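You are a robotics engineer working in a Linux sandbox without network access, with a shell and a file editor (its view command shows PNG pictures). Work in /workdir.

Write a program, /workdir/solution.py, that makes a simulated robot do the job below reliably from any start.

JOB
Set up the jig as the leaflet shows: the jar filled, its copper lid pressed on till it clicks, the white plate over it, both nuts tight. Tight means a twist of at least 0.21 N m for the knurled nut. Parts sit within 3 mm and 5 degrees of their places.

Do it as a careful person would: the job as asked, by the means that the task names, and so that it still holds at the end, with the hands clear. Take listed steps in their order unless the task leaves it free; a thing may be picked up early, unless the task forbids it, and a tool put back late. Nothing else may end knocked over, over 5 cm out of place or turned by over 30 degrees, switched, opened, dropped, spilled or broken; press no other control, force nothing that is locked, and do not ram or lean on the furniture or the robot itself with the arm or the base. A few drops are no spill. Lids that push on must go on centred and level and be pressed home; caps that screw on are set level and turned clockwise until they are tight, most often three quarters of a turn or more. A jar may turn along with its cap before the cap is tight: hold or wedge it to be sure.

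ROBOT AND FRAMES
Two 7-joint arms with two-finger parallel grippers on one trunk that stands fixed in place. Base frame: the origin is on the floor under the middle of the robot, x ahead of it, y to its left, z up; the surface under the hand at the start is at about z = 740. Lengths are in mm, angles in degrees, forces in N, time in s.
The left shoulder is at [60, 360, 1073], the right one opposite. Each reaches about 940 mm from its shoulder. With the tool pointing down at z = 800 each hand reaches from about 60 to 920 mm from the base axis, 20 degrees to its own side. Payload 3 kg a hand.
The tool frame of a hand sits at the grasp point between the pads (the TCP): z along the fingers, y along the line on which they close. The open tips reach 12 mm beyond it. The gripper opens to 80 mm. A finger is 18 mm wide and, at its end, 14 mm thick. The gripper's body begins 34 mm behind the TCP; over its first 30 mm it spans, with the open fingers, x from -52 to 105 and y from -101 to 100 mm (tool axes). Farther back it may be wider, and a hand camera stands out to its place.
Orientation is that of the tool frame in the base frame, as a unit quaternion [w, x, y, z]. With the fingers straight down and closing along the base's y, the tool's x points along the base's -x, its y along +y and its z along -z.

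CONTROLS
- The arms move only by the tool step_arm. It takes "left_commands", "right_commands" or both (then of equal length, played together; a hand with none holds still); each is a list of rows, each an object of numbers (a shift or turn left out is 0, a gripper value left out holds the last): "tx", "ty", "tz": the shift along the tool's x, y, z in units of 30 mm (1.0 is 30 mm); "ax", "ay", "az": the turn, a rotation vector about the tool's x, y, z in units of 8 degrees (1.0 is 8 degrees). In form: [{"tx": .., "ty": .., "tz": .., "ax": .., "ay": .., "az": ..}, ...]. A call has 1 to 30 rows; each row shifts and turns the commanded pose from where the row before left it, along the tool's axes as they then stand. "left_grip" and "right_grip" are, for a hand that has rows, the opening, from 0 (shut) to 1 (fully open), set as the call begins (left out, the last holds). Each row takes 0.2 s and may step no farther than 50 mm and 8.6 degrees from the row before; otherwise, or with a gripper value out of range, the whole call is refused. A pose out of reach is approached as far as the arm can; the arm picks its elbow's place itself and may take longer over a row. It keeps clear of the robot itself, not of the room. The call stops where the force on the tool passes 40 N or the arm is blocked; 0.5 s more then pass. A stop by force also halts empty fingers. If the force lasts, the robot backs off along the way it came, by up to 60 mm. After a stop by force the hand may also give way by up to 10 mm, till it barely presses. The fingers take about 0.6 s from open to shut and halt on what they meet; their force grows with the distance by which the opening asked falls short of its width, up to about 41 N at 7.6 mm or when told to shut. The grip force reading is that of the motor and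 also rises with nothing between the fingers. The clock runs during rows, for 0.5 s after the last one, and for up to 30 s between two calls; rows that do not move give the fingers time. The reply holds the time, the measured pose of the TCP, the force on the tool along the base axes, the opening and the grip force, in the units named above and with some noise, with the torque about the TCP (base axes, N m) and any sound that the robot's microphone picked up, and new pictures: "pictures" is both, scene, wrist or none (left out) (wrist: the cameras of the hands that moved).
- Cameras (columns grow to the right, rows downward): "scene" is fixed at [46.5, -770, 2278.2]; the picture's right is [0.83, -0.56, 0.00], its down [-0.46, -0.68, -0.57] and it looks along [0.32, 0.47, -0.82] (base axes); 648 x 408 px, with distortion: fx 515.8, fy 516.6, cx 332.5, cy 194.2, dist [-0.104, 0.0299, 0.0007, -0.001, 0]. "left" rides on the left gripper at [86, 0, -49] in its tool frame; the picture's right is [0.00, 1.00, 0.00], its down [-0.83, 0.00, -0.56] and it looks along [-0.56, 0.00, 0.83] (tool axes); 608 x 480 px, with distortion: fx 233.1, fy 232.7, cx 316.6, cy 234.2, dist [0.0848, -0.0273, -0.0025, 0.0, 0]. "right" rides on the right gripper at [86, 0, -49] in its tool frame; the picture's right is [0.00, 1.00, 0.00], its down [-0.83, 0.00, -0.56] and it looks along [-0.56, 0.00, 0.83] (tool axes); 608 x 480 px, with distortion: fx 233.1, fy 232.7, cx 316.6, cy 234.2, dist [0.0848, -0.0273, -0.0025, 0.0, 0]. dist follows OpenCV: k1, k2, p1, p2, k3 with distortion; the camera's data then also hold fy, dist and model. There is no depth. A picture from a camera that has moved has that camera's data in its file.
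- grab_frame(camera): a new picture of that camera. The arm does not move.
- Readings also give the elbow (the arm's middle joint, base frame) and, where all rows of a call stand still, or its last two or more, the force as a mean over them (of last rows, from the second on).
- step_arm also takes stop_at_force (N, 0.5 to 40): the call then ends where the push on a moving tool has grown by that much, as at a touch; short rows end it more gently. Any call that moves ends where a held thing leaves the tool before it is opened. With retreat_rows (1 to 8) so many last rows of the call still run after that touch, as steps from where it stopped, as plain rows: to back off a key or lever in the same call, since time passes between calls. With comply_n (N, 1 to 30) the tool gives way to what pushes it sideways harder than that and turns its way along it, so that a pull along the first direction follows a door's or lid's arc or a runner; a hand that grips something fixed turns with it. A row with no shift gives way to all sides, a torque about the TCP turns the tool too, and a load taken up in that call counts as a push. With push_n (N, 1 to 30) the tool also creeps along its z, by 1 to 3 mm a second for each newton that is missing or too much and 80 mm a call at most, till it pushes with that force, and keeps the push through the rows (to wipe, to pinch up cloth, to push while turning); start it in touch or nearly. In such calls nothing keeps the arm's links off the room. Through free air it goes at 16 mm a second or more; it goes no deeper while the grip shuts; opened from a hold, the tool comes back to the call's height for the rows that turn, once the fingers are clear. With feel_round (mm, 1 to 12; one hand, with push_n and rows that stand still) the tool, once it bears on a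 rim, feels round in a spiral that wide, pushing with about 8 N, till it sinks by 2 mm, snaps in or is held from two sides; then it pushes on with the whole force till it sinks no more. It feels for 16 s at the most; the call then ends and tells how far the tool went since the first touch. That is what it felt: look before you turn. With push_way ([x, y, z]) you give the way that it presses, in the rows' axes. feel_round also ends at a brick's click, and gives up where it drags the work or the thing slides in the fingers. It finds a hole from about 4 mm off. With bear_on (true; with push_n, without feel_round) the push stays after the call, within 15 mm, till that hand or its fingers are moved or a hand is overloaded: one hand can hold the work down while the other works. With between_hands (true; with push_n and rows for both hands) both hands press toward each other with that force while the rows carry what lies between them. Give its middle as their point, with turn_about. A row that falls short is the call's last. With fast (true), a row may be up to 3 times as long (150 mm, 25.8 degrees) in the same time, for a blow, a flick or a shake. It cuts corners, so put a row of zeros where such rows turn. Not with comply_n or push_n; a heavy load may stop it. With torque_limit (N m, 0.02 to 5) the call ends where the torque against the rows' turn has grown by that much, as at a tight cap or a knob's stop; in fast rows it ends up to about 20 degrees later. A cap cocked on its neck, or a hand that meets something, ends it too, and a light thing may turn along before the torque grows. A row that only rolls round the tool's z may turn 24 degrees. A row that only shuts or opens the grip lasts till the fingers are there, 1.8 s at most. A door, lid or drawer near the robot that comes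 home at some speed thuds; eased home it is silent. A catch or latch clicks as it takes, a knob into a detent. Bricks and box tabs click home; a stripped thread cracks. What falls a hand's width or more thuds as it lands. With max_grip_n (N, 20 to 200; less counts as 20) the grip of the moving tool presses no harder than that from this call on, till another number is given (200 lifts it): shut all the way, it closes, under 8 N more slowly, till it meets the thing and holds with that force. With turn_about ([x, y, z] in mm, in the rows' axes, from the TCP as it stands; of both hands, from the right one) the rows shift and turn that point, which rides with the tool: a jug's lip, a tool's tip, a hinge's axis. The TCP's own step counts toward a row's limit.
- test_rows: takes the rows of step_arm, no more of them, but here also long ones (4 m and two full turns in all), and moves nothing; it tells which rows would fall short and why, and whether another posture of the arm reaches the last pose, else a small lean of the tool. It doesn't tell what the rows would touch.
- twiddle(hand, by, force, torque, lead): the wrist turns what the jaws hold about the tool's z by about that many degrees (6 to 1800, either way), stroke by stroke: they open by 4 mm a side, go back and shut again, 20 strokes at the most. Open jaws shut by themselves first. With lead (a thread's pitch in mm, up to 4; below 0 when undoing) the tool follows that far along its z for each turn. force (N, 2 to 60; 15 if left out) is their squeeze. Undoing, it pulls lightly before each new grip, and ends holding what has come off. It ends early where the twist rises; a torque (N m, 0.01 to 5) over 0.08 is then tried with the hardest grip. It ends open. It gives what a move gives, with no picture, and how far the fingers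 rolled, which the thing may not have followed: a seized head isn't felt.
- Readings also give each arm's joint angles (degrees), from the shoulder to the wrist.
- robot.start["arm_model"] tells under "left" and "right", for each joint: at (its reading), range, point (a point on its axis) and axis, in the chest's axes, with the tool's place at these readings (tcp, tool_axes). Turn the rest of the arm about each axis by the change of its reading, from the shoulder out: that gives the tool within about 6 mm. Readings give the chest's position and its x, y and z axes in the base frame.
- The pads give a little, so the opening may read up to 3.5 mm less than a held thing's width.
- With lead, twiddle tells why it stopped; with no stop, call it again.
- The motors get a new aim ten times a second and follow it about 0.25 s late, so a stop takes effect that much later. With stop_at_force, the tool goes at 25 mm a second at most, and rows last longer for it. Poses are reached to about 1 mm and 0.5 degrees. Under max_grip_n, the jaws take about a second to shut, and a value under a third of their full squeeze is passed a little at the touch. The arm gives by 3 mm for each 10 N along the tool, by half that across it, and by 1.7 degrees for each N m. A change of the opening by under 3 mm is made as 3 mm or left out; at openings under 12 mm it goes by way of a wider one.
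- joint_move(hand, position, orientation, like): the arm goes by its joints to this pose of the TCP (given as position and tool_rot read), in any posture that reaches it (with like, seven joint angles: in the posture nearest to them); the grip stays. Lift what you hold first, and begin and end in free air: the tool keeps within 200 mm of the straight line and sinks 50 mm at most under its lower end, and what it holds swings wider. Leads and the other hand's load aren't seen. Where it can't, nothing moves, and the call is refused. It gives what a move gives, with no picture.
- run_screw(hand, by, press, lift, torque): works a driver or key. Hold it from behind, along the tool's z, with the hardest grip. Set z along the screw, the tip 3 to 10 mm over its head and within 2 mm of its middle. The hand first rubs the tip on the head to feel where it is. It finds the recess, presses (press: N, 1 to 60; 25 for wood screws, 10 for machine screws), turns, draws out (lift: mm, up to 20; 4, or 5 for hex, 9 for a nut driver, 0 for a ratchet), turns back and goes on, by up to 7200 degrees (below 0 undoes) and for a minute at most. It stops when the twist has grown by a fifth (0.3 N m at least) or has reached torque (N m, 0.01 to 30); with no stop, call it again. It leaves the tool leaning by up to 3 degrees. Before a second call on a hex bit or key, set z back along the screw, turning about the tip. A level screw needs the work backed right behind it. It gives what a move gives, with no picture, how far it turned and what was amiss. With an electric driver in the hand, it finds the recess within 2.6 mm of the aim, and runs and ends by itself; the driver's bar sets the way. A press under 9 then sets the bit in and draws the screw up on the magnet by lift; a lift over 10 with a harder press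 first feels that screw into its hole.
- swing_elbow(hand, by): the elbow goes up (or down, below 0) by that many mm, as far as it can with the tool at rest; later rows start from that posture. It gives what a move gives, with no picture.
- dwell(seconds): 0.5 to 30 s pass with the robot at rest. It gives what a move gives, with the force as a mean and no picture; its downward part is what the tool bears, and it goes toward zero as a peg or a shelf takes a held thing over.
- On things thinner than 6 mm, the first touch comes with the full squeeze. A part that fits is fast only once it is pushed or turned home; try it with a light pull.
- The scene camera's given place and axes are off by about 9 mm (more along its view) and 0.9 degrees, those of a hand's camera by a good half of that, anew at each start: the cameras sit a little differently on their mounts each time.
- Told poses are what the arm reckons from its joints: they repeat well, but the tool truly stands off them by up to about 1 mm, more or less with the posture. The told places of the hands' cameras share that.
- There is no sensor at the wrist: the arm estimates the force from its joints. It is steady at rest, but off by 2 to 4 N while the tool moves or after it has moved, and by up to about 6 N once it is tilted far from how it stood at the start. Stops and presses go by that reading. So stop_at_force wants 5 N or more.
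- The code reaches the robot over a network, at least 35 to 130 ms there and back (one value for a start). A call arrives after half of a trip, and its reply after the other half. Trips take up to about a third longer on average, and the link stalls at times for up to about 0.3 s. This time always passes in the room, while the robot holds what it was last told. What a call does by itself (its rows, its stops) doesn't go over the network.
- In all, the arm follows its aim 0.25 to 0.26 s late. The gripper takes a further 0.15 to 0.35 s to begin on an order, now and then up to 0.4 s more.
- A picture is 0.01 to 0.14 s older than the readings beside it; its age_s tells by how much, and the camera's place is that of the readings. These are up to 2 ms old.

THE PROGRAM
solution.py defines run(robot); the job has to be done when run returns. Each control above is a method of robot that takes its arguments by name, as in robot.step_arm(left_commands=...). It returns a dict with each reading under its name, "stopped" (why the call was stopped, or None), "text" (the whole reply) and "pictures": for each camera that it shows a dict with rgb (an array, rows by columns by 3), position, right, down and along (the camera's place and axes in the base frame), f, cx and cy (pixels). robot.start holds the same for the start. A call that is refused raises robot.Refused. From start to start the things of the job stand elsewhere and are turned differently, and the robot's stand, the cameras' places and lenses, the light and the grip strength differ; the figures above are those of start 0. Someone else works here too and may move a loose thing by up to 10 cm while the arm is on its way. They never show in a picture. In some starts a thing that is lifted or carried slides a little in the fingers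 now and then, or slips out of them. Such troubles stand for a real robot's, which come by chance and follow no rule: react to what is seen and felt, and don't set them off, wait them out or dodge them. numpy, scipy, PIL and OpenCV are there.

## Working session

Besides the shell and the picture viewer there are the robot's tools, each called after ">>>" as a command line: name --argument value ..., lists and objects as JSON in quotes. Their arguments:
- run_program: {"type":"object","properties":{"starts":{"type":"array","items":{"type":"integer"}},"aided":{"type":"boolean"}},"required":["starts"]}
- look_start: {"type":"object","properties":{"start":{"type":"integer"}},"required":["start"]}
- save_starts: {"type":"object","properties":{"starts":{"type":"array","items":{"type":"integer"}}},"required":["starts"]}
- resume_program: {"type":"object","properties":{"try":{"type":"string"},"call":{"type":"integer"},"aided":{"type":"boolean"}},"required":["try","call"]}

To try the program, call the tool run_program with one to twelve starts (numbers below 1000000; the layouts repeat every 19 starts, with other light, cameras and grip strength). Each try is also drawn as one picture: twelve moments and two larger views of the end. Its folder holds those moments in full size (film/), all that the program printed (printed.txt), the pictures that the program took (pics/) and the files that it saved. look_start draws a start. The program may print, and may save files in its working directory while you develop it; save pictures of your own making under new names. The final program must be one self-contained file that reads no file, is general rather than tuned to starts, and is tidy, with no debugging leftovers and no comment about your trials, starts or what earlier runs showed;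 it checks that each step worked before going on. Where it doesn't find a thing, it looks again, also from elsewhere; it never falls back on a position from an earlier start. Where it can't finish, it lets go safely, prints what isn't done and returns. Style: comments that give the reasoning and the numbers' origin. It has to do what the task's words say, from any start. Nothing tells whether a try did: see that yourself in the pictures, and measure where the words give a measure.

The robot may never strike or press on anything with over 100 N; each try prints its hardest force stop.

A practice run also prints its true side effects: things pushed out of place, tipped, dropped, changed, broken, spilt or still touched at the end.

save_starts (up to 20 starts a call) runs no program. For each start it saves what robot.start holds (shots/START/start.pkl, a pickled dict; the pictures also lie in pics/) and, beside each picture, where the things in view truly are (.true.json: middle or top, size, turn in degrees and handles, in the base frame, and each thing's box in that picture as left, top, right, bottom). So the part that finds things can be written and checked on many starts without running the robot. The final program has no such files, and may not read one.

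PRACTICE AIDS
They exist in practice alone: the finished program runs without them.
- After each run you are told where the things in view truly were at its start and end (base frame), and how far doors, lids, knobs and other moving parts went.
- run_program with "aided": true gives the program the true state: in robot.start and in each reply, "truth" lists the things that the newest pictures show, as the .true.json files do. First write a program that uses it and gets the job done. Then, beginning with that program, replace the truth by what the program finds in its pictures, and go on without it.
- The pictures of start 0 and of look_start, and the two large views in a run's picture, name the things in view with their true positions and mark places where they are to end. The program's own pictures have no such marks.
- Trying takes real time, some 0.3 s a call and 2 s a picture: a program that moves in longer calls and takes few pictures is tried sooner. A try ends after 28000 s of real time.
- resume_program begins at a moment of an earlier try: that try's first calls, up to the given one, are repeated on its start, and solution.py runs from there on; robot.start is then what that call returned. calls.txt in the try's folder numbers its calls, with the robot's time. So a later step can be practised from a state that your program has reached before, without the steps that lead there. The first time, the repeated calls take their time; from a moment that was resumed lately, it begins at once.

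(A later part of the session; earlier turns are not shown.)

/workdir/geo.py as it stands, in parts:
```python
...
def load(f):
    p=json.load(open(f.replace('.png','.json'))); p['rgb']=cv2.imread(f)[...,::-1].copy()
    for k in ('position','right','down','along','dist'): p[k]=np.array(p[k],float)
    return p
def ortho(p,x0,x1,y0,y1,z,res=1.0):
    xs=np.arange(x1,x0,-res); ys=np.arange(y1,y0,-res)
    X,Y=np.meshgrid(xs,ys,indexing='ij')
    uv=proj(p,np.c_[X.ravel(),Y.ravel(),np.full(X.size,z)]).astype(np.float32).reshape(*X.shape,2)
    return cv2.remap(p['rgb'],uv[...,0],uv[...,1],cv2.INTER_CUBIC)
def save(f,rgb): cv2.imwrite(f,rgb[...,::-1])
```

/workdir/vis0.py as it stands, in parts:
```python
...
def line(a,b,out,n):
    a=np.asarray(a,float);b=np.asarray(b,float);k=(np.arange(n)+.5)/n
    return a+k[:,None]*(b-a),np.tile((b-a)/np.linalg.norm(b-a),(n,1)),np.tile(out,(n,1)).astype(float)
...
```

>>> resume_program --try "010_start0" --call 263 --aided true

```text
start 0: the program ran to its end; ended at 633 s after 157 calls; force stops 0; side effects: jig nut is still touched; picture: runs/011_start0/film.png
truly, at the start (base frame, mm): nest ring middle [847.0, -197.0, 749.0], turned -87.0 degrees; sample jar middle [804.0, 288.0, 811.0], turned -93.0 degrees; white hold-down plate middle [623.0, -185.0, 759.0], turned -87.0 degrees; sample bundle middle [593.0, 373.0, 795.0], turned -76.0 degrees; sample bundle middle [672.0, 378.0, 795.0], turned -93.0 degrees; sample bundle middle [798.0, 405.0, 795.0], turned -75.0 degrees; black spacer middle [795.0, -95.0, 752.0], turned -103.0 degrees; thick washer middle [739.0, -190.0, 744.0], turned -121.0 degrees; black spacer middle [755.0, -94.0, 752.0], turned -112.0 degrees; thick washer middle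 [719.0, -311.0, 744.0], turned -70.0 degrees; copper sample lid middle [598.0, 219.0, 747.0], turned -93.0 degrees; knurled nut middle [771.0, -340.0, 748.0], turned -84.0 degrees; knurled nut middle [823.0, -324.0, 748.0], turned -81.0 degrees; plate rest middle [623.0, -185.0, 747.0], turned -87.0 degrees
truly, at the end (base frame, mm): nest ring middle [740.0, 49.0, 761.0], turned -87.0 degrees; sample jar middle [741.0, 48.0, 827.0], turned -95.0 degrees; white hold-down plate middle [740.0, 50.0, 907.0], turned -90.0 degrees; sample bundle middle [756.0, 72.0, 815.0], turned -14.0 degrees; sample bundle middle [754.0, 22.0, 815.0], turned -160.0 degrees; sample bundle middle [720.0, 48.0, 815.0], turned -74.0 degrees; black spacer middle [740.0, -46.0, 890.0], turned 119.0 degrees; thick washer middle [740.0, -46.0, 916.0], turned -121.0 degrees; black spacer middle [740.0, 145.0, 890.0], turned 166.0 degrees; thick washer middle [719.0, -311.0, 744.0], turned -70.0 degrees; copper sample lid middle [741.0, 48.0, 894.0], turned -92.0 degrees; knurled nut middle [740.0, -45.0, 929.0], turned -118.0 degrees; knurled nut middle [823.0, -324.0, 748.0], turned -81.0 degrees; plate rest middle [623.0, -185.0, 747.0], turned -87.0 degrees; leaflet middle [1048.0, 33.0, 873.0], turned -93.0 degrees
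141.9 [50.0] 0.11 28.8 | 134.1 [42.0] 0.07 28.8 | 125.7 [34.0] 0.07 28.8 | 118.0 [26.0] 0.07 28.8 | 110.2 [18.0] 0.05 28.8 | 102.0 [10.0] 0.05 28.8 | 93.9 [2.0] 0.1 28.8 | 86.0 [-6.0] 0.13 28.8 | 78.2 [-14.0] 0.16 28.8 | 70.0 [-22.0] 0.11 28.8 | 61.8 [-30.0] 0.13 28.8 | 53.9 [-38.0] 0.03 28.8 | 46.2 [-46.0] -0.1 28.8 | 38.2 [-54.0] -0.07 28.8 | 30.1 [-62.0] 0.04 28.8 | 22.1 [-70.0] 0.09 28.8 | 14.2 [-78.0] 0.24 28.8 | 6.2 [-86.0] 0.19 28.8 | 
142.1 [-94.0] 0.15 28.8 | 133.8 [-96.0] 0.01 28.4 | 126.3 [-99.0] 0.18 28.0 | 118.4 [-106.0] 0.37 28.0 | 110.7 [-112.0] 0.45 28.0 | 102.3 [-112.0] 0.3 28.8 | 94.2 [-112.0] 0.28 28.8 | 86.0 [-112.0] 0.02 28.4 | 78.9 [-112.0] 0.47 28.4 | 70.5 [-113.0] 0.44 28.8 | 62.0 [-113.0] 0.33 28.8 | 53.7 [-113.0] -0.21 28.0 | 46.7 [-113.0] 0.55 28.4 | 38.5 [-113.0] 0.25 28.8 | 30.1 [-113.0] 0.17 28.8 | 22.3 [-113.0] 0.33 28.0 | 14.5 [-114.0] 0.28 28.8 | 6.5 [-114.0] 0.18 28.8 | 
142.1 [-114.0] 0.04 28.0 | 134.5 [-114.0] 0.44 28.8 | 126.1 [-114.0] 0.13 28.8 | 118.0 [-114.0] -0.06 28.8 | 110.5 [-114.0] 0.02 28.0 | 102.3 [-115.0] 0.27 28.8 | 94.1 [-115.0] 0.15 28.8 | 85.9 [-115.0] 0.12 28.4 | 78.7 [-115.0] 0.41 28.0 | 70.6 [-115.0] 0.3 28.8 | 62.3 [-115.0] 0.21 28.8 | 53.9 [-115.0] 0.07 28.4 | 46.8 [-116.0] 0.7 28.0 | 38.6 [-116.0] 0.36 28.8 | 30.3 [-116.0] 0.25 28.8 | 22.1 [-116.0] 0.1 28.4 | 14.6 [-116.0] 0.33 28.4 | 6.5 [-116.0] 0.16 28.8 | 
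142.2 [-116.0] -0.07 28.4 | 135.2 [-117.0] 0.36 28.4 | 126.5 [-117.0] 0.24 28.8 | 118.5 [-117.0] 0.22 28.8 | 110.2 [-117.0] -0.21 28.0 | 103.1 [-117.0] 0.52 28.4 | 94.5 [-117.0] 0.55 28.8 | 86.4 [-117.0] 0.22 28.8 | 78.3 [-117.0] 0.21 28.0 | 70.7 [-117.0] 0.22 28.8 | 62.5 [-118.0] 0.41 28.8 | 54.3 [-118.0] 0.17 28.8 | 46.7 [-118.0] 0.35 28.0 | 38.8 [-118.0] 0.28 28.8 | 30.6 [-118.0] 0.0 28.8 | 22.1 [-118.0] 0.17 28.4 | 15.1 [-118.0] 0.65 28.0 | 6.9 [-118.0] 0.33 28.8 |
```

```bash
cd /workdir
python3 - <<'E'
from geo import *
ims=[]
for s in range(1,19):
    L=load(f'shots/{s}/pics/000_left.png');R=load(f'shots/{s}/pics/000_right.png')
    a=ortho(L,480,1080,-20,560,745,2.);b=ortho(R,480,1080,-460,-20,745,2.)
    im=np.hstack([a,b]);im=np.clip(im*130./np.median(im),0,255).astype(np.uint8)
    for x in (740,900):cv2.line(im,(0,(1080-x)//2),(510,(1080-x)//2),(255,0,0))
    cv2.line(im,(255,0),(255,300),(255,0,0));cv2.putText(im,str(s),(3,15),0,.6,(255,255,0),2)
    ims.append(im)
save('v/a.png',np.vstack([np.hstack(ims[i:i+3]) for i in range(0,18,3)]))
E
```

```text
(no output)
```

View /workdir/v/a.png

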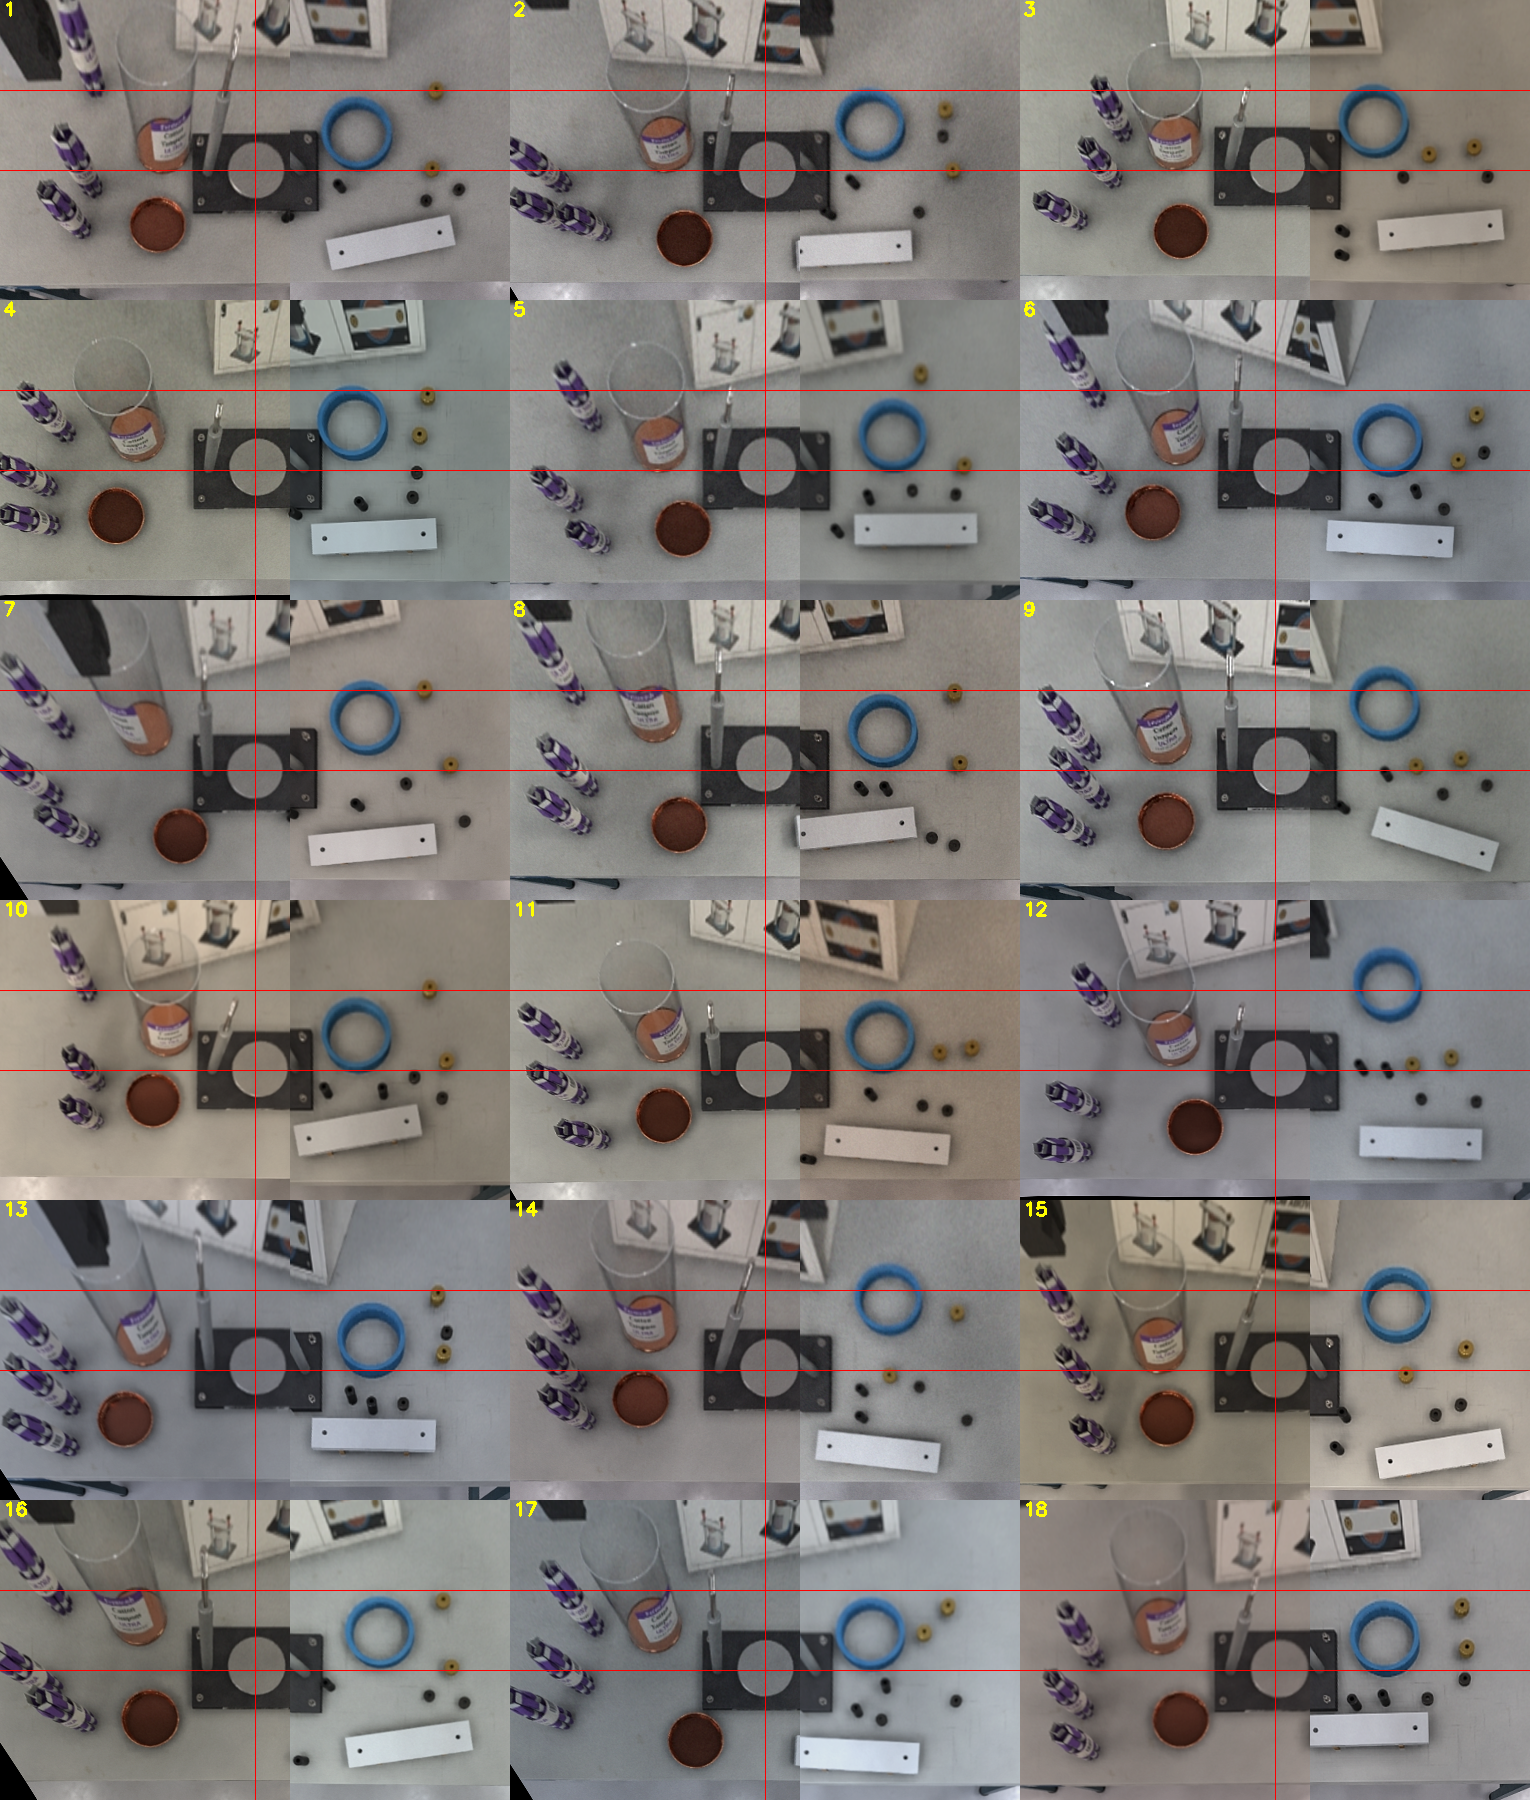

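```bash
cd /workdir; ls; cat lib0.py; cat vis0.py; cat geo.py
```

```text
cal0.npy
cal1.py
cal2.py
cal3.py
exp.py
geo.py
kin.py
lib0.py
mont.py
pics
runs
shots
solution.py
start0
v
vis0.py
import numpy as np, cv2, json, pickle
from scipy.spatial.transform import Rotation as Rot
def qmat(q): return Rot.from_quat([q[1],q[2],q[3],q[0]]).as_matrix()
def matq(R):
    q=Rot.from_matrix(R).as_quat(); return [float(q[3]),float(q[0]),float(q[1]),float(q[2])]
def rv(v): return Rot.from_rotvec(np.radians(np.asarray(v,float))).as_matrix()
DOWN=np.diag([-1.,1,-1])
def down(yaw=0,pitch=0,roll=0):
    "pitch>0: fingers point forward"
    return rv([0,0,yaw])@rv([roll,0,0])@rv([0,-pitch,0])@DOWN
CAM=np.array([86.,0,-49])
class Bot:
    def __init__(s,robot):
        s.r=robot; s.last=dict(robot.start); s.n=0
    def note(s,rep):
        s.last.update(rep); return rep
    def pos(s,h): return np.array(s.last[h+'_position'],float)
    def rot(s,h): return qmat(s.last[h+'_tool_rot'])
    def rows(s,p,R,p1,R1,step=40,turn=8):
        w=Rot.from_matrix(R.T@R1).as_rotvec(degrees=True)
        n=max(1,int(np.ceil(max(np.linalg.norm(p1-p)/step,np.linalg.norm(w)/turn))))
        out=[];Rc=R
        for i in range(n):
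            t=Rc.T@(p1-p)/n/30; a=w/n/8
            out.append(dict(tx=t[0],ty=t[1],tz=t[2],ax=a[0],ay=a[1],az=a[2])); Rc=Rc@rv(w/n)
        return [{k:float(v) for k,v in r.items()} for r in out]
    def call(s,h,rows,grip=None,**kw):
        a={h+'_commands':rows}
        if grip is not None: a[h+'_grip']=float(grip)/80
        return s.note(s.r.step_arm(**a,**kw))
    def move(s,h,p,R=None,step=40,turn=8,grip=None,still=0,**kw):
        R0=s.rot(h); R=R0 if R is None else R
        rows=s.rows(s.pos(h),R0,np.asarray(p,float),R,step,turn)+[{}]*still
        while rows:
            rep=s.call(h,rows[:30],grip,**kw); rows=rows[30:]
            if rep['stopped']: print('STOP',rep['stopped']); break
        return rep
    def show(s,h,tag=''):
        l=s.last
        print(tag,'t',l['time_s'],l[h+'_position'],np.round(Rot.from_matrix(s.rot(h)@DOWN.T).as_rotvec(degrees=True),1),'F',l[h+'_ft_force'],'T',l[h+'_wrist_torque'],'w',l[h+'_gripper_width'],'ff',l[h+'_finger_force'],'J',l[h+'_joint angles'],l['stopped'])
    def pic(s,c):
        return s.note(s.r.grab_frame(camera=c))['pictures'][c]
    def grip(s,h,w,**kw): return s.call(h,[{}],w,**kw)
def ypr(R):
    e=Rot.from_matrix(R@DOWN.T).as_euler('ZXY',degrees=True); return np.array([e[0],-e[2],e[1]])
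def rows2(p,R,p1,R1,step=40,turn=8):
    a0,a1=ypr(R),ypr(R1)
    n=max(1,int(np.ceil(max(np.linalg.norm(p1-p)/step,np.linalg.norm(a1-a0)/turn))));out=[];Rc=R
    for i in range(1,n+1):
        Rn=down(*(a0+(a1-a0)*i/n));t=Rc.T@(p1-p)/n/30;a=Rot.from_matrix(Rc.T@Rn).as_rotvec(degrees=True)/8
        out.append(dict(zip(('tx','ty','tz','ax','ay','az'),map(float,[*t,*a]))));Rc=Rn
    return out
Bot.rows=lambda s,*a:rows2(*a)
def truth(b,c='left',name=''):
    rep=b.r.grab_frame(camera=c)
    for t in rep.get('truth',[]):
        if name in t['name']: print('   TRUE',t['name'],t['centre'],'yaw',t['yaw'],'tilt',t['tilt'],t['foot_top_z'])
def extra(rep):
    keys=('time_s','left_','right_','chest','left joints','right joints')
    print('   TXT',[l for l in rep['text'].split('\n') if not l.startswith(keys)],{k:v for k,v in rep.items() if not k.startswith(keys) and k not in('text','pictures','truth')})

def _move(s,h,p,R=None,step=40,turn=8,grip=None,still=0,**kw):
    if not hasattr(s,'cmd'): s.cmd={}
    p0,R0=s.cmd.get(h,(s.pos(h),s.rot(h))); R=R0 if R is None else R; p=np.asarray(p,float)
    rows=rows2(p0,R0,p,R,step,turn)+[{}]*still
    s.cmd[h]=(p,R)
    while rows:
        rep=s.call(h,rows[:30],grip,**kw); rows=rows[30:]
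        if rep['stopped'] or 'out of reach' in rep['text']:
            extra(rep); d=(p-p0)/(np.linalg.norm(p-p0)+1e-9); s.cmd[h]=(p0+d*((s.pos(h)-p0)@d),R); break
    return rep
Bot.move=_move
def extra(rep):
    keys=('time_s','left_','right_','chest','left joints','right joints')
    t=[l for l in rep['text'].split('\n') if not l.startswith(keys)]
    if t: print('   TXT',t)
def _show(s,h,tag=''):
    l=s.last
    print(tag,l['time_s'],l[h+'_position'],ypr(s.rot(h)).round(1),'F',l[h+'_ft_force'],'T',l[h+'_wrist_torque'],'w',l[h+'_gripper_width'],'ff',l[h+'_finger_force'])
Bot.show=_show
def truth(b,c='left',name='',near=None):
    rep=b.r.grab_frame(camera=c)
    for t in rep.get('truth',[]):
        if name in t['name'] and (near is None or np.linalg.norm(np.array(t['centre'][:2])-near)<60): print('   TRUE',t['name'],t['centre'],'yaw',t['yaw'],'tilt',t['tilt'],t['foot_top_z'])
import numpy as np, cv2
from scipy.spatial.transform import Rotation as Rot
from scipy.optimize import least_squares
from scipy.ndimage import map_coordinates, gaussian_filter1d
import geo
class View:
    def __init__(s,pic,mount=np.zeros(6)):
        s.pic=pic; s.rgb=pic['rgb'].astype(np.float32); s.grey=s.rgb.mean(2)
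        s.p0=np.array(pic['position'],float)
        s.R0=Rot.from_matrix(np.array([pic['right'],pic['down'],pic['along']],float).T).as_matrix()
        s.f=np.array([pic['f'],pic['fy']]); s.c=np.array([pic['cx'],pic['cy']]); s.dist=np.array(pic['dist'],float)
        s.set(mount)
    def set(s,m):
        s.p=s.p0+s.R0@m[:3]; s.R=s.R0@Rot.from_rotvec(np.radians(m[3:6])).as_matrix()
    def project(s,P):
        c=(np.asarray(P,float)-s.p)@s.R
        z=np.maximum(c[...,2],1.0); x=c[...,0]/z; y=c[...,1]/z
        r2=x*x+y*y; k1,k2,p1,p2,k3=s.dist; q=np.minimum(r2,3.2)
        g=1+q*(k1+q*(k2+q*k3))
        return np.stack([x*g+2*p1*x*y+p2*(q+2*x*x),y*g+p1*(q+2*y*y)+2*p2*x*y],-1)*s.f+s.c
    def rays(s,uv):
        K=np.array([[s.f[0],0,s.c[0]],[0,s.f[1],s.c[1]],[0,0,1]])
        n=cv2.undistortPointsIter(np.asarray(uv,float).reshape(-1,1,2),K,s.dist,None,None,(3,30,1e-6)).reshape(-1,2)
        d=np.c_[n,np.ones(len(n))]@s.R.T
        return d/np.linalg.norm(d,axis=1,keepdims=True)
    def onz(s,uv,z):
        d=s.rays(uv); return s.p+d*((z-s.p[2])/d[:,2])[:,None]
def circle(c,r,n=48,a0=0,a1=360,R=np.eye(3)):
    a=np.radians(a0+(a1-a0)*(np.arange(n)+.5)/n); e=np.c_[np.cos(a),np.sin(a),0*a]@R.T; t=np.c_[-np.sin(a),np.cos(a),0*a]@R.T
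    return np.asarray(c)+r*e,t,e
def line(a,b,out,n):
    a=np.asarray(a,float);b=np.asarray(b,float);k=(np.arange(n)+.5)/n
    return a+k[:,None]*(b-a),np.tile((b-a)/np.linalg.norm(b-a),(n,1)),np.tile(out,(n,1)).astype(float)
def sides(v,c,r,z0,z1,n):
    d=np.asarray(c[:2])-v.p[:2];L=np.linalg.norm(d);d=d/L;s=min(r/L,.99);out=[]
    for sg in (1,-1):
        e=np.r_[-d*s+sg*np.sqrt(1-s*s)*np.array([-d[1],d[0]]),0]
        out.append(line(np.r_[c[:2],z0]+r*e,np.r_[c[:2],z1]+r*e,e,n))
    return tuple(np.vstack(x) for x in zip(*out))
def find_edges(v,img,P,T,O,sign,reach):
    uv=v.project(P); t=v.project(P+.2*T)-uv; t/=np.linalg.norm(t,axis=1,keepdims=True)+1e-9
    n=np.c_[-t[:,1],t[:,0]]; n*=np.sign(np.sum(n*(v.project(P+.2*O)-uv),1))[:,None]
    s=np.arange(-reach-2,reach+2.01,.5)
    g=uv[:,None,None]+s[None,:,None,None]*n[:,None,None]+np.array([-1,0,1.])[None,None,:,None]*t[:,None,None]
    prof=map_coordinates(img,[g[...,1],g[...,0]],order=1,mode='nearest').mean(2)
    d=gaussian_filter1d(prof,1.4,axis=1,order=1,mode='nearest')*2
    d=d*sign if sign else np.abs(d)
    k=np.argmax(d[:,4:-4],1)+4; i=np.arange(len(k)); a,b,c=d[i,k-1],d[i,k],d[i,k+1]
    off=s[k]+.25*(a-c)/np.minimum(a-2*b+c,-1e-6)
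    ok=(b>=a)&(b>=c)&(uv[:,0]>4)&(uv[:,1]>4)&(uv[:,0]<img.shape[1]-5)&(uv[:,1]<img.shape[0]-5)
    return uv+np.clip(off,-reach-1,reach+1)[:,None]*n,n,b*ok
def draw(v,curves,z=1,box=None,gain=1.):
    im=np.clip(v.rgb*gain,0,255).astype(np.uint8)
    if box is None: box=(0,0,im.shape[1],im.shape[0])
    x0,y0,x1,y1=[int(a) for a in box]
    im=cv2.warpAffine(im,np.array([[z,0,-x0*z],[0,z,-y0*z]],float),((x1-x0)*z,(y1-y0)*z),flags=cv2.INTER_CUBIC)
    for P in curves:
        for u in (v.project(P) if P.shape[1]==3 else P):
            if np.all(np.abs(u)<1e4): cv2.circle(im,(int(round((u[0]-x0)*z)),int(round((u[1]-y0)*z))),1 if z>1 else 0,(255,0,0) if P.shape[1]==3 else (0,255,0),-1)
    return im[::-1,::-1].copy()
M0={'left':np.array([2.19,0.09,7.05,0.73,-0.22,-0.16]),'right':np.array([-3.12,-3.32,5.49,-0.38,-0.27,-0.2])}
def V0(run,n,h): return View(geo.load(f'runs/{run}_start0/pics/{n}_{h}.png'),M0[h])
def vslice(v,c,w,z0,z1,res=.1,gain=1.4):
    "picture on the upright plane through c that faces the camera"
    d=np.r_[c[:2]-v.p[:2],0];d/=np.linalg.norm(d);e=np.array([d[1],-d[0],0])
    Z,U=np.meshgrid(np.arange(z1,z0,-res),np.arange(-w,w,res),indexing='ij')
    P=np.r_[c[:2],0]+U[...,None]*e+Z[...,None]*np.array([0,0,1.]);uv=v.project(P).astype(np.float32)
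    im=np.clip(cv2.remap(v.rgb,uv[...,0],uv[...,1],cv2.INTER_CUBIC)*gain,0,255).astype(np.uint8)
    for z in range(int(np.ceil(z0/5))*5,int(z1),5):
        k=int((z1-z)/res);cv2.line(im,(0,k),(8,k),(255,0,0))
        if z%10==0: cv2.putText(im,str(z),(9,k+4),0,.35,(255,0,0))
    for u in range(-int(w//5)*5,int(w),5):
        k=int((u+w)/res);cv2.line(im,(k,0),(k,14 if u==0 else 7),(255,0,0))
    return im
import numpy as np, cv2, json, pickle
def K(p): return np.array([[p['f'],0,p['cx']],[0,p['fy'],p['cy']],[0,0,1.]])
def Rc(p): return np.array([p['right'],p['down'],p['along']],float).T
def proj(p,P):
    P=np.atleast_2d(np.asarray(P,float)); c=(P-np.asarray(p['position']))@Rc(p)
    return cv2.projectPoints(c,np.zeros(3),np.zeros(3),K(p),np.asarray(p['dist'],float))[0].reshape(-1,2)
def rays(p,uv):
    uv=np.asarray(uv,float).reshape(-1,1,2)
    n=cv2.undistortPointsIter(uv,K(p),np.asarray(p['dist'],float),None,None,(3,50,1e-9)).reshape(-1,2)
    d=np.c_[n,np.ones(len(n))]@Rc(p).T
    return d/np.linalg.norm(d,axis=1,keepdims=True)
def onz(p,uv,z):
    d=rays(p,uv); o=np.asarray(p['position'])
    return o+d*((z-o[2])/d[:,2])[:,None]
def tri(obs):
    A=np.zeros((3,3));b=np.zeros(3)
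    for p,uv in obs:
        d=rays(p,uv)[0];M=np.eye(3)-np.outer(d,d);A+=M;b+=M@np.asarray(p['position'])
    return np.linalg.solve(A,b)
def load(f):
    p=json.load(open(f.replace('.png','.json'))); p['rgb']=cv2.imread(f)[...,::-1].copy()
    for k in ('position','right','down','along','dist'): p[k]=np.array(p[k],float)
    return p
def ortho(p,x0,x1,y0,y1,z,res=1.0):
    xs=np.arange(x1,x0,-res); ys=np.arange(y1,y0,-res)
    X,Y=np.meshgrid(xs,ys,indexing='ij')
    uv=proj(p,np.c_[X.ravel(),Y.ravel(),np.full(X.size,z)]).astype(np.float32).reshape(*X.shape,2)
    return cv2.remap(p['rgb'],uv[...,0],uv[...,1],cv2.INTER_CUBIC)
def save(f,rgb): cv2.imwrite(f,rgb[...,::-1])
```

```bash
cd /workdir; cat kin.py; cat cal3.py; cat cal2.py; cat exp.py; cat mont.py; ls runs; ls shots/0 shots/0/pics
```

```text
from lib0 import *
from scipy.optimize import least_squares
class Kin:
    def __init__(s,start,h):
        m=start['arm_model'][h]; s.at=np.array(m['at']); s.rng=np.array(m['range'])
        C=np.array(start['chest axes']).T; c=np.array(start['chest position'])
        s.pt=np.array(m['point'])@C.T+c; s.ax=np.array(m['axis'])@C.T; s.ax/=np.linalg.norm(s.ax,axis=1,keepdims=True)
        s.tcp=C@np.array(m['tcp'])+c; s.R=C@np.array(m['tool_axes']).T
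    def fk(s,q,all=False):
        R=np.eye(3);t=np.zeros(3);pts=[]
        for i in range(7):
            pts.append(R@s.pt[i]+t)
            Ri=rv(s.ax[i]*(q[i]-s.at[i])); t=t+R@(s.pt[i]-Ri@s.pt[i]); R=R@Ri
        if all: return np.array(pts)
        return R@s.tcp+t,R@s.R
    def ik(s,p,R,q0=None):
        q0=s.at if q0 is None else q0
        def f(q):
            a,B=s.fk(q); return np.r_[a-p,3*Rot.from_matrix(B@R.T).as_rotvec(degrees=True),0.002*(q-q0),0.01*q[2]]
        r=least_squares(f,q0,bounds=(s.rng[:,0]-1e-3,s.rng[:,1]+1e-3))
        return r.x,np.linalg.norm(r.fun[:6])
from vis0 import *
import glob
l=sorted(glob.glob('runs/005_start0/pics/*_left.png'))[1:11];r=sorted(glob.glob('runs/005_start0/pics/*_right.png'))[1:11]
V=[(0,View(geo.load(f))) for f in l]+[(1,View(geo.load(f))) for f in r]
names='x y yaw z hx hy rd zd ys rp bias'.split()
x0=np.r_[740,50,0,750,79,126,55,754,96,10,0,M0['left'],M0['right']]
def model(x,v):
    c=np.r_[x[:2],x[3]];a=np.radians(x[2]);ex=np.array([np.cos(a),np.sin(a),0]);ey=np.array([-np.sin(a),np.cos(a),0]);out=[]
    for e,f,h,g in ((ex,ey,x[4],x[5]),(-ex,ey,x[4],x[5]),(ey,ex,x[5],x[4]),(-ey,ex,x[5],x[4])):
        m=c+e*h
        if (v.p0-np.r_[745,48,752])@np.round(e)-(80 if abs(e[0])>.5 else 126)<-10: out.append((*line(m-f*(g-8),m+f*(g-8),e,30),1))
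    P,T,O=circle(np.r_[x[:2],x[7]],x[6],60); far=O@(v.p0-np.r_[745,48,754])<50
    out.append((P[far],T[far],O[far],-1))
    for s in (1,-1): out.append((*sides(v,c+s*ey*x[8],x[9],770,865,16),2))
    return out
def setm(x):
    for h,v in V: v.set(x[11+6*h:17+6*h])
x=x0.copy()
for reach in (4,3,2,2):
    setm(x);obs=[]
    for h,v in V:
        o=[]
        for P,T,O,sg in model(x,v):
            if sg==2:
                q,n,w=find_edges(v,v.grey,P,T,O,-1,min(reach,4)); uv=v.project(P)
                out=map_coordinates(v.grey,(uv+4*n).T[::-1],order=1); w=w*(out<55)*(reach<5)
                o.append((q,n,w>4,-1))
            else:
                q,n,w=find_edges(v,v.grey,P,T,O,sg,reach);o.append((q,n,w>6,sg))
        obs.append(o)
    def res(x):
        setm(x);out=[]
        for (h,v),o in zip(V,obs):
            for (P,T,O,_),(q,n,ok,sg) in zip(model(x,v),o): out.append((np.sum((q-v.project(P))*n,1)-sg*x[10])[ok])
        return np.r_[np.concatenate(out),(x-x0)*np.r_[np.full(11,.02),np.full(12,1000)]]
    s=least_squares(res,x,loss='soft_l1',f_scale=max(.3,reach/6));x=s.x
    print(reach,len(s.fun),np.median(np.abs(s.fun)).round(3),dict(zip(names,x[:11].round(2).tolist())),x[11:].round(2))

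setm(x)
for (h,v),o in zip(V,obs):
    e=[(np.sum((q-v.project(P))*n,1)-sg*x[10])[ok] for (P,T,O,_),(q,n,ok,sg) in zip(model(x,v),o)]
    print(h,[round(float(np.median(a)),2) if len(a) else None for a in e],np.median(np.abs(np.concatenate(e))).round(2))
from vis0 import *
import glob,sys
from scipy.sparse import lil_matrix
hand=sys.argv[1]
fs=[f for d in ('003','004','005') for f in sorted(glob.glob(f'runs/{d}_start0/pics/*_{hand}.png'))]
fs=[f for f in fs if not ('000_' in f and '003_s' not in f)]
m0=np.load('cal0.npy')[11:].reshape(2,6)[0 if hand=='left' else 1]
V=[View(geo.load(f),m0) for f in fs]
# SIFT pairwise with epipolar gating
sift=cv2.SIFT_create(contrastThreshold=0.015)
F=[]
for v in V:
    g=np.clip(v.grey*1.3,0,255).astype(np.uint8); mask=np.full(g.shape,255,np.uint8); mask[320:,:215]=0;mask[320:,405:]=0
    k,d=sift.detectAndCompute(g,mask); uv=np.array([a.pt for a in k])-0.25; F.append((uv,d,v.rays(uv),np.array([a.size for a in k])))
par={}
def find(a):
    while par.setdefault(a,a)!=a: a=par[a]
    return a
bf=cv2.BFMatcher()
for i in range(len(V)):
    for j in range(i):
        for a,b in bf.knnMatch(F[i][1],F[j][1],k=2):
            if a.distance<.7*b.distance and F[i][3][a.queryIdx]<6 and F[j][3][a.trainIdx]<6:
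                d1,d2=F[i][2][a.queryIdx],F[j][2][a.trainIdx];B=V[j].p-V[i].p
                n=np.cross(B,d1);n/=np.linalg.norm(n)+1e-9
                if abs(n@d2)<.012: par[find((i,a.queryIdx))]=find((j,a.trainIdx))
tr={}
for k in list(par): tr.setdefault(find(k),[]).append(k)
pts=[];obs=[]
for t in tr.values():
    if len(t)<3 or len({a for a,_ in t})<len(t): continue
    A=np.zeros((3,3));b=np.zeros(3)
    for i,k in t: d=F[i][2][k];M=np.eye(3)-np.outer(d,d);A+=M;b+=M@V[i].p
    if np.linalg.eigvalsh(A)[0]<.03: continue
    P=np.linalg.solve(A,b)
    if max(np.linalg.norm(V[i].project(P)-F[i][0][k]) for i,k in t)>4 or not 400<P[0]<1200: continue
    for i,k in t: obs.append((i,len(pts),*F[i][0][k]))
    pts.append(P)
obs=np.array(obs);pts=np.array(pts);vi=obs[:,0].astype(int);pi=obs[:,1].astype(int)
print(len(pts),len(obs),np.bincount(vi))
f0,c0,d0=V[0].f.copy(),V[0].c.copy(),V[0].dist.copy();nv=len(V)
for free,sp in ((0,1e-3),(0,.5),(1,.5)):
    def res(x):
        r=np.zeros((len(obs),2));P=x[13+6*nv:].reshape(-1,3)
        for i,v in enumerate(V):
            v.set(x[:6]); e=x[13+6*i:19+6*i]; v.p=v.p+e[:3]; v.R=Rot.from_rotvec(np.radians(e[3:])).as_matrix()@v.R
            v.f=f0+x[6];v.c=c0+x[7:9];v.dist=d0+np.r_[x[9:13],0]*.01
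            k=vi==i;r[k]=v.project(P[pi[k]])-obs[k,2:]
        r=r.ravel(); r=np.sign(r)*np.sqrt(np.log1p((r/.4)**2))*.4
        return np.r_[r/.25,x[6:13]*(1e-2 if free else 1e3),(x[13:13+6*nv].reshape(-1,6)/[sp,sp,sp,sp/8,sp/8,sp/8]).ravel()]
    n=13+6*nv+pts.size;x=np.r_[m0,np.zeros(7+6*nv),pts.ravel()]
    S=lil_matrix((2*len(obs)+7+6*nv,n),dtype=int);S[:2*len(obs),:13]=1
    for o in range(len(obs)):
        S[2*o:2*o+2,13+6*vi[o]:19+6*vi[o]]=1;S[2*o:2*o+2,13+6*nv+3*pi[o]:16+6*nv+3*pi[o]]=1
    for k in range(7+6*nv): S[2*len(obs)+k,6+k]=1
    from scipy.optimize._numdiff import approx_derivative,group_columns
    from scipy.sparse.linalg import spsolve
    import scipy.sparse as sp_
    S=S.tocsr();G=group_columns(S)
    for it in range(25):
        r=res(x);J=approx_derivative(res,x,method='2-point',abs_step=1e-4,sparsity=(S,G));H=(J.T@J+1e-6*sp_.eye(n)).tocsc();x=x-.8*spsolve(H,J.T@r)
    sd=[np.sqrt(spsolve(H,np.eye(n,1,-k).ravel())[k]) for k in range(13)]
    print(free,sp,'cost',(r**2).sum().round(),'med',np.median(np.abs(r[:2*len(obs)])*.25).round(3),'mount',x[:6].round(2),'intr',x[6:13].round(2),'\n   sd',np.round(sd,2),'pose rms',x[13:13+6*nv].reshape(-1,6).std(0).round(2))
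def run(robot):
    b=Bot(robot);b.note(robot.dwell(seconds=.5));Rr=(740,-45);h='right'
    def yaw():
        return [t['yaw'] for t in robot.grab_frame(camera=h)['truth'] if 'nut' in t['name'] and t['centre'][2]>900]
    for s in range(4):
        b.grip(h,45);b.cmd={};b.move(h,[*Rr,934.3],down(150),still=2)
        b.grip(h,0,max_grip_n=200)
        for k in range(18):
            rep=b.call(h,[{'az':.5}]*2+[{}]*2);extra(rep);print(round(ypr(b.rot(h))[0],1),yaw(),b.last['right_wrist_torque'][2],b.last['right_gripper_width'],end=' | ')
            if b.last['right_wrist_torque'][2]>.5: s+=.1
            if s%1>.75: return
        print()
import sys,cv2,numpy as np
def mont(files,out,cols=3,scale=1.0,rot=False):
    ims=[cv2.imread(f) for f in files]
    if rot: ims=[i[::-1,::-1].copy() for i in ims]
    h=max(i.shape[0] for i in ims); w=max(i.shape[1] for i in ims)
    rows=(len(ims)+cols-1)//cols
    M=np.zeros((rows*h,cols*w,3),np.uint8)
    for k,i in enumerate(ims):
        cv2.putText(i,files[k][-28:],(3,12),cv2.FONT_HERSHEY_SIMPLEX,0.45,(0,255,255),1)
        M[k//cols*h:k//cols*h+i.shape[0],k%cols*w:k%cols*w+i.shape[1]]=i
    if scale!=1: M=cv2.resize(M,None,fx=scale,fy=scale,interpolation=cv2.INTER_AREA if scale<1 else cv2.INTER_CUBIC)
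    cv2.imwrite(out,M)
if __name__=='__main__':
    mont(sys.argv[4:],sys.argv[1],int(sys.argv[2]),float(sys.argv[3]))
002_start5
003_start0
004_start0
005_start0
006_start0
007_start0
008_start0
009_start0
010_start0
011_start0
shots/0:
pics
start.pkl

shots/0/pics:
000_left.json
000_left.png
000_left.true.json
000_right.json
000_right.png
000_right.true.json
000_scene.json
000_scene.png
000_scene.true.json
```

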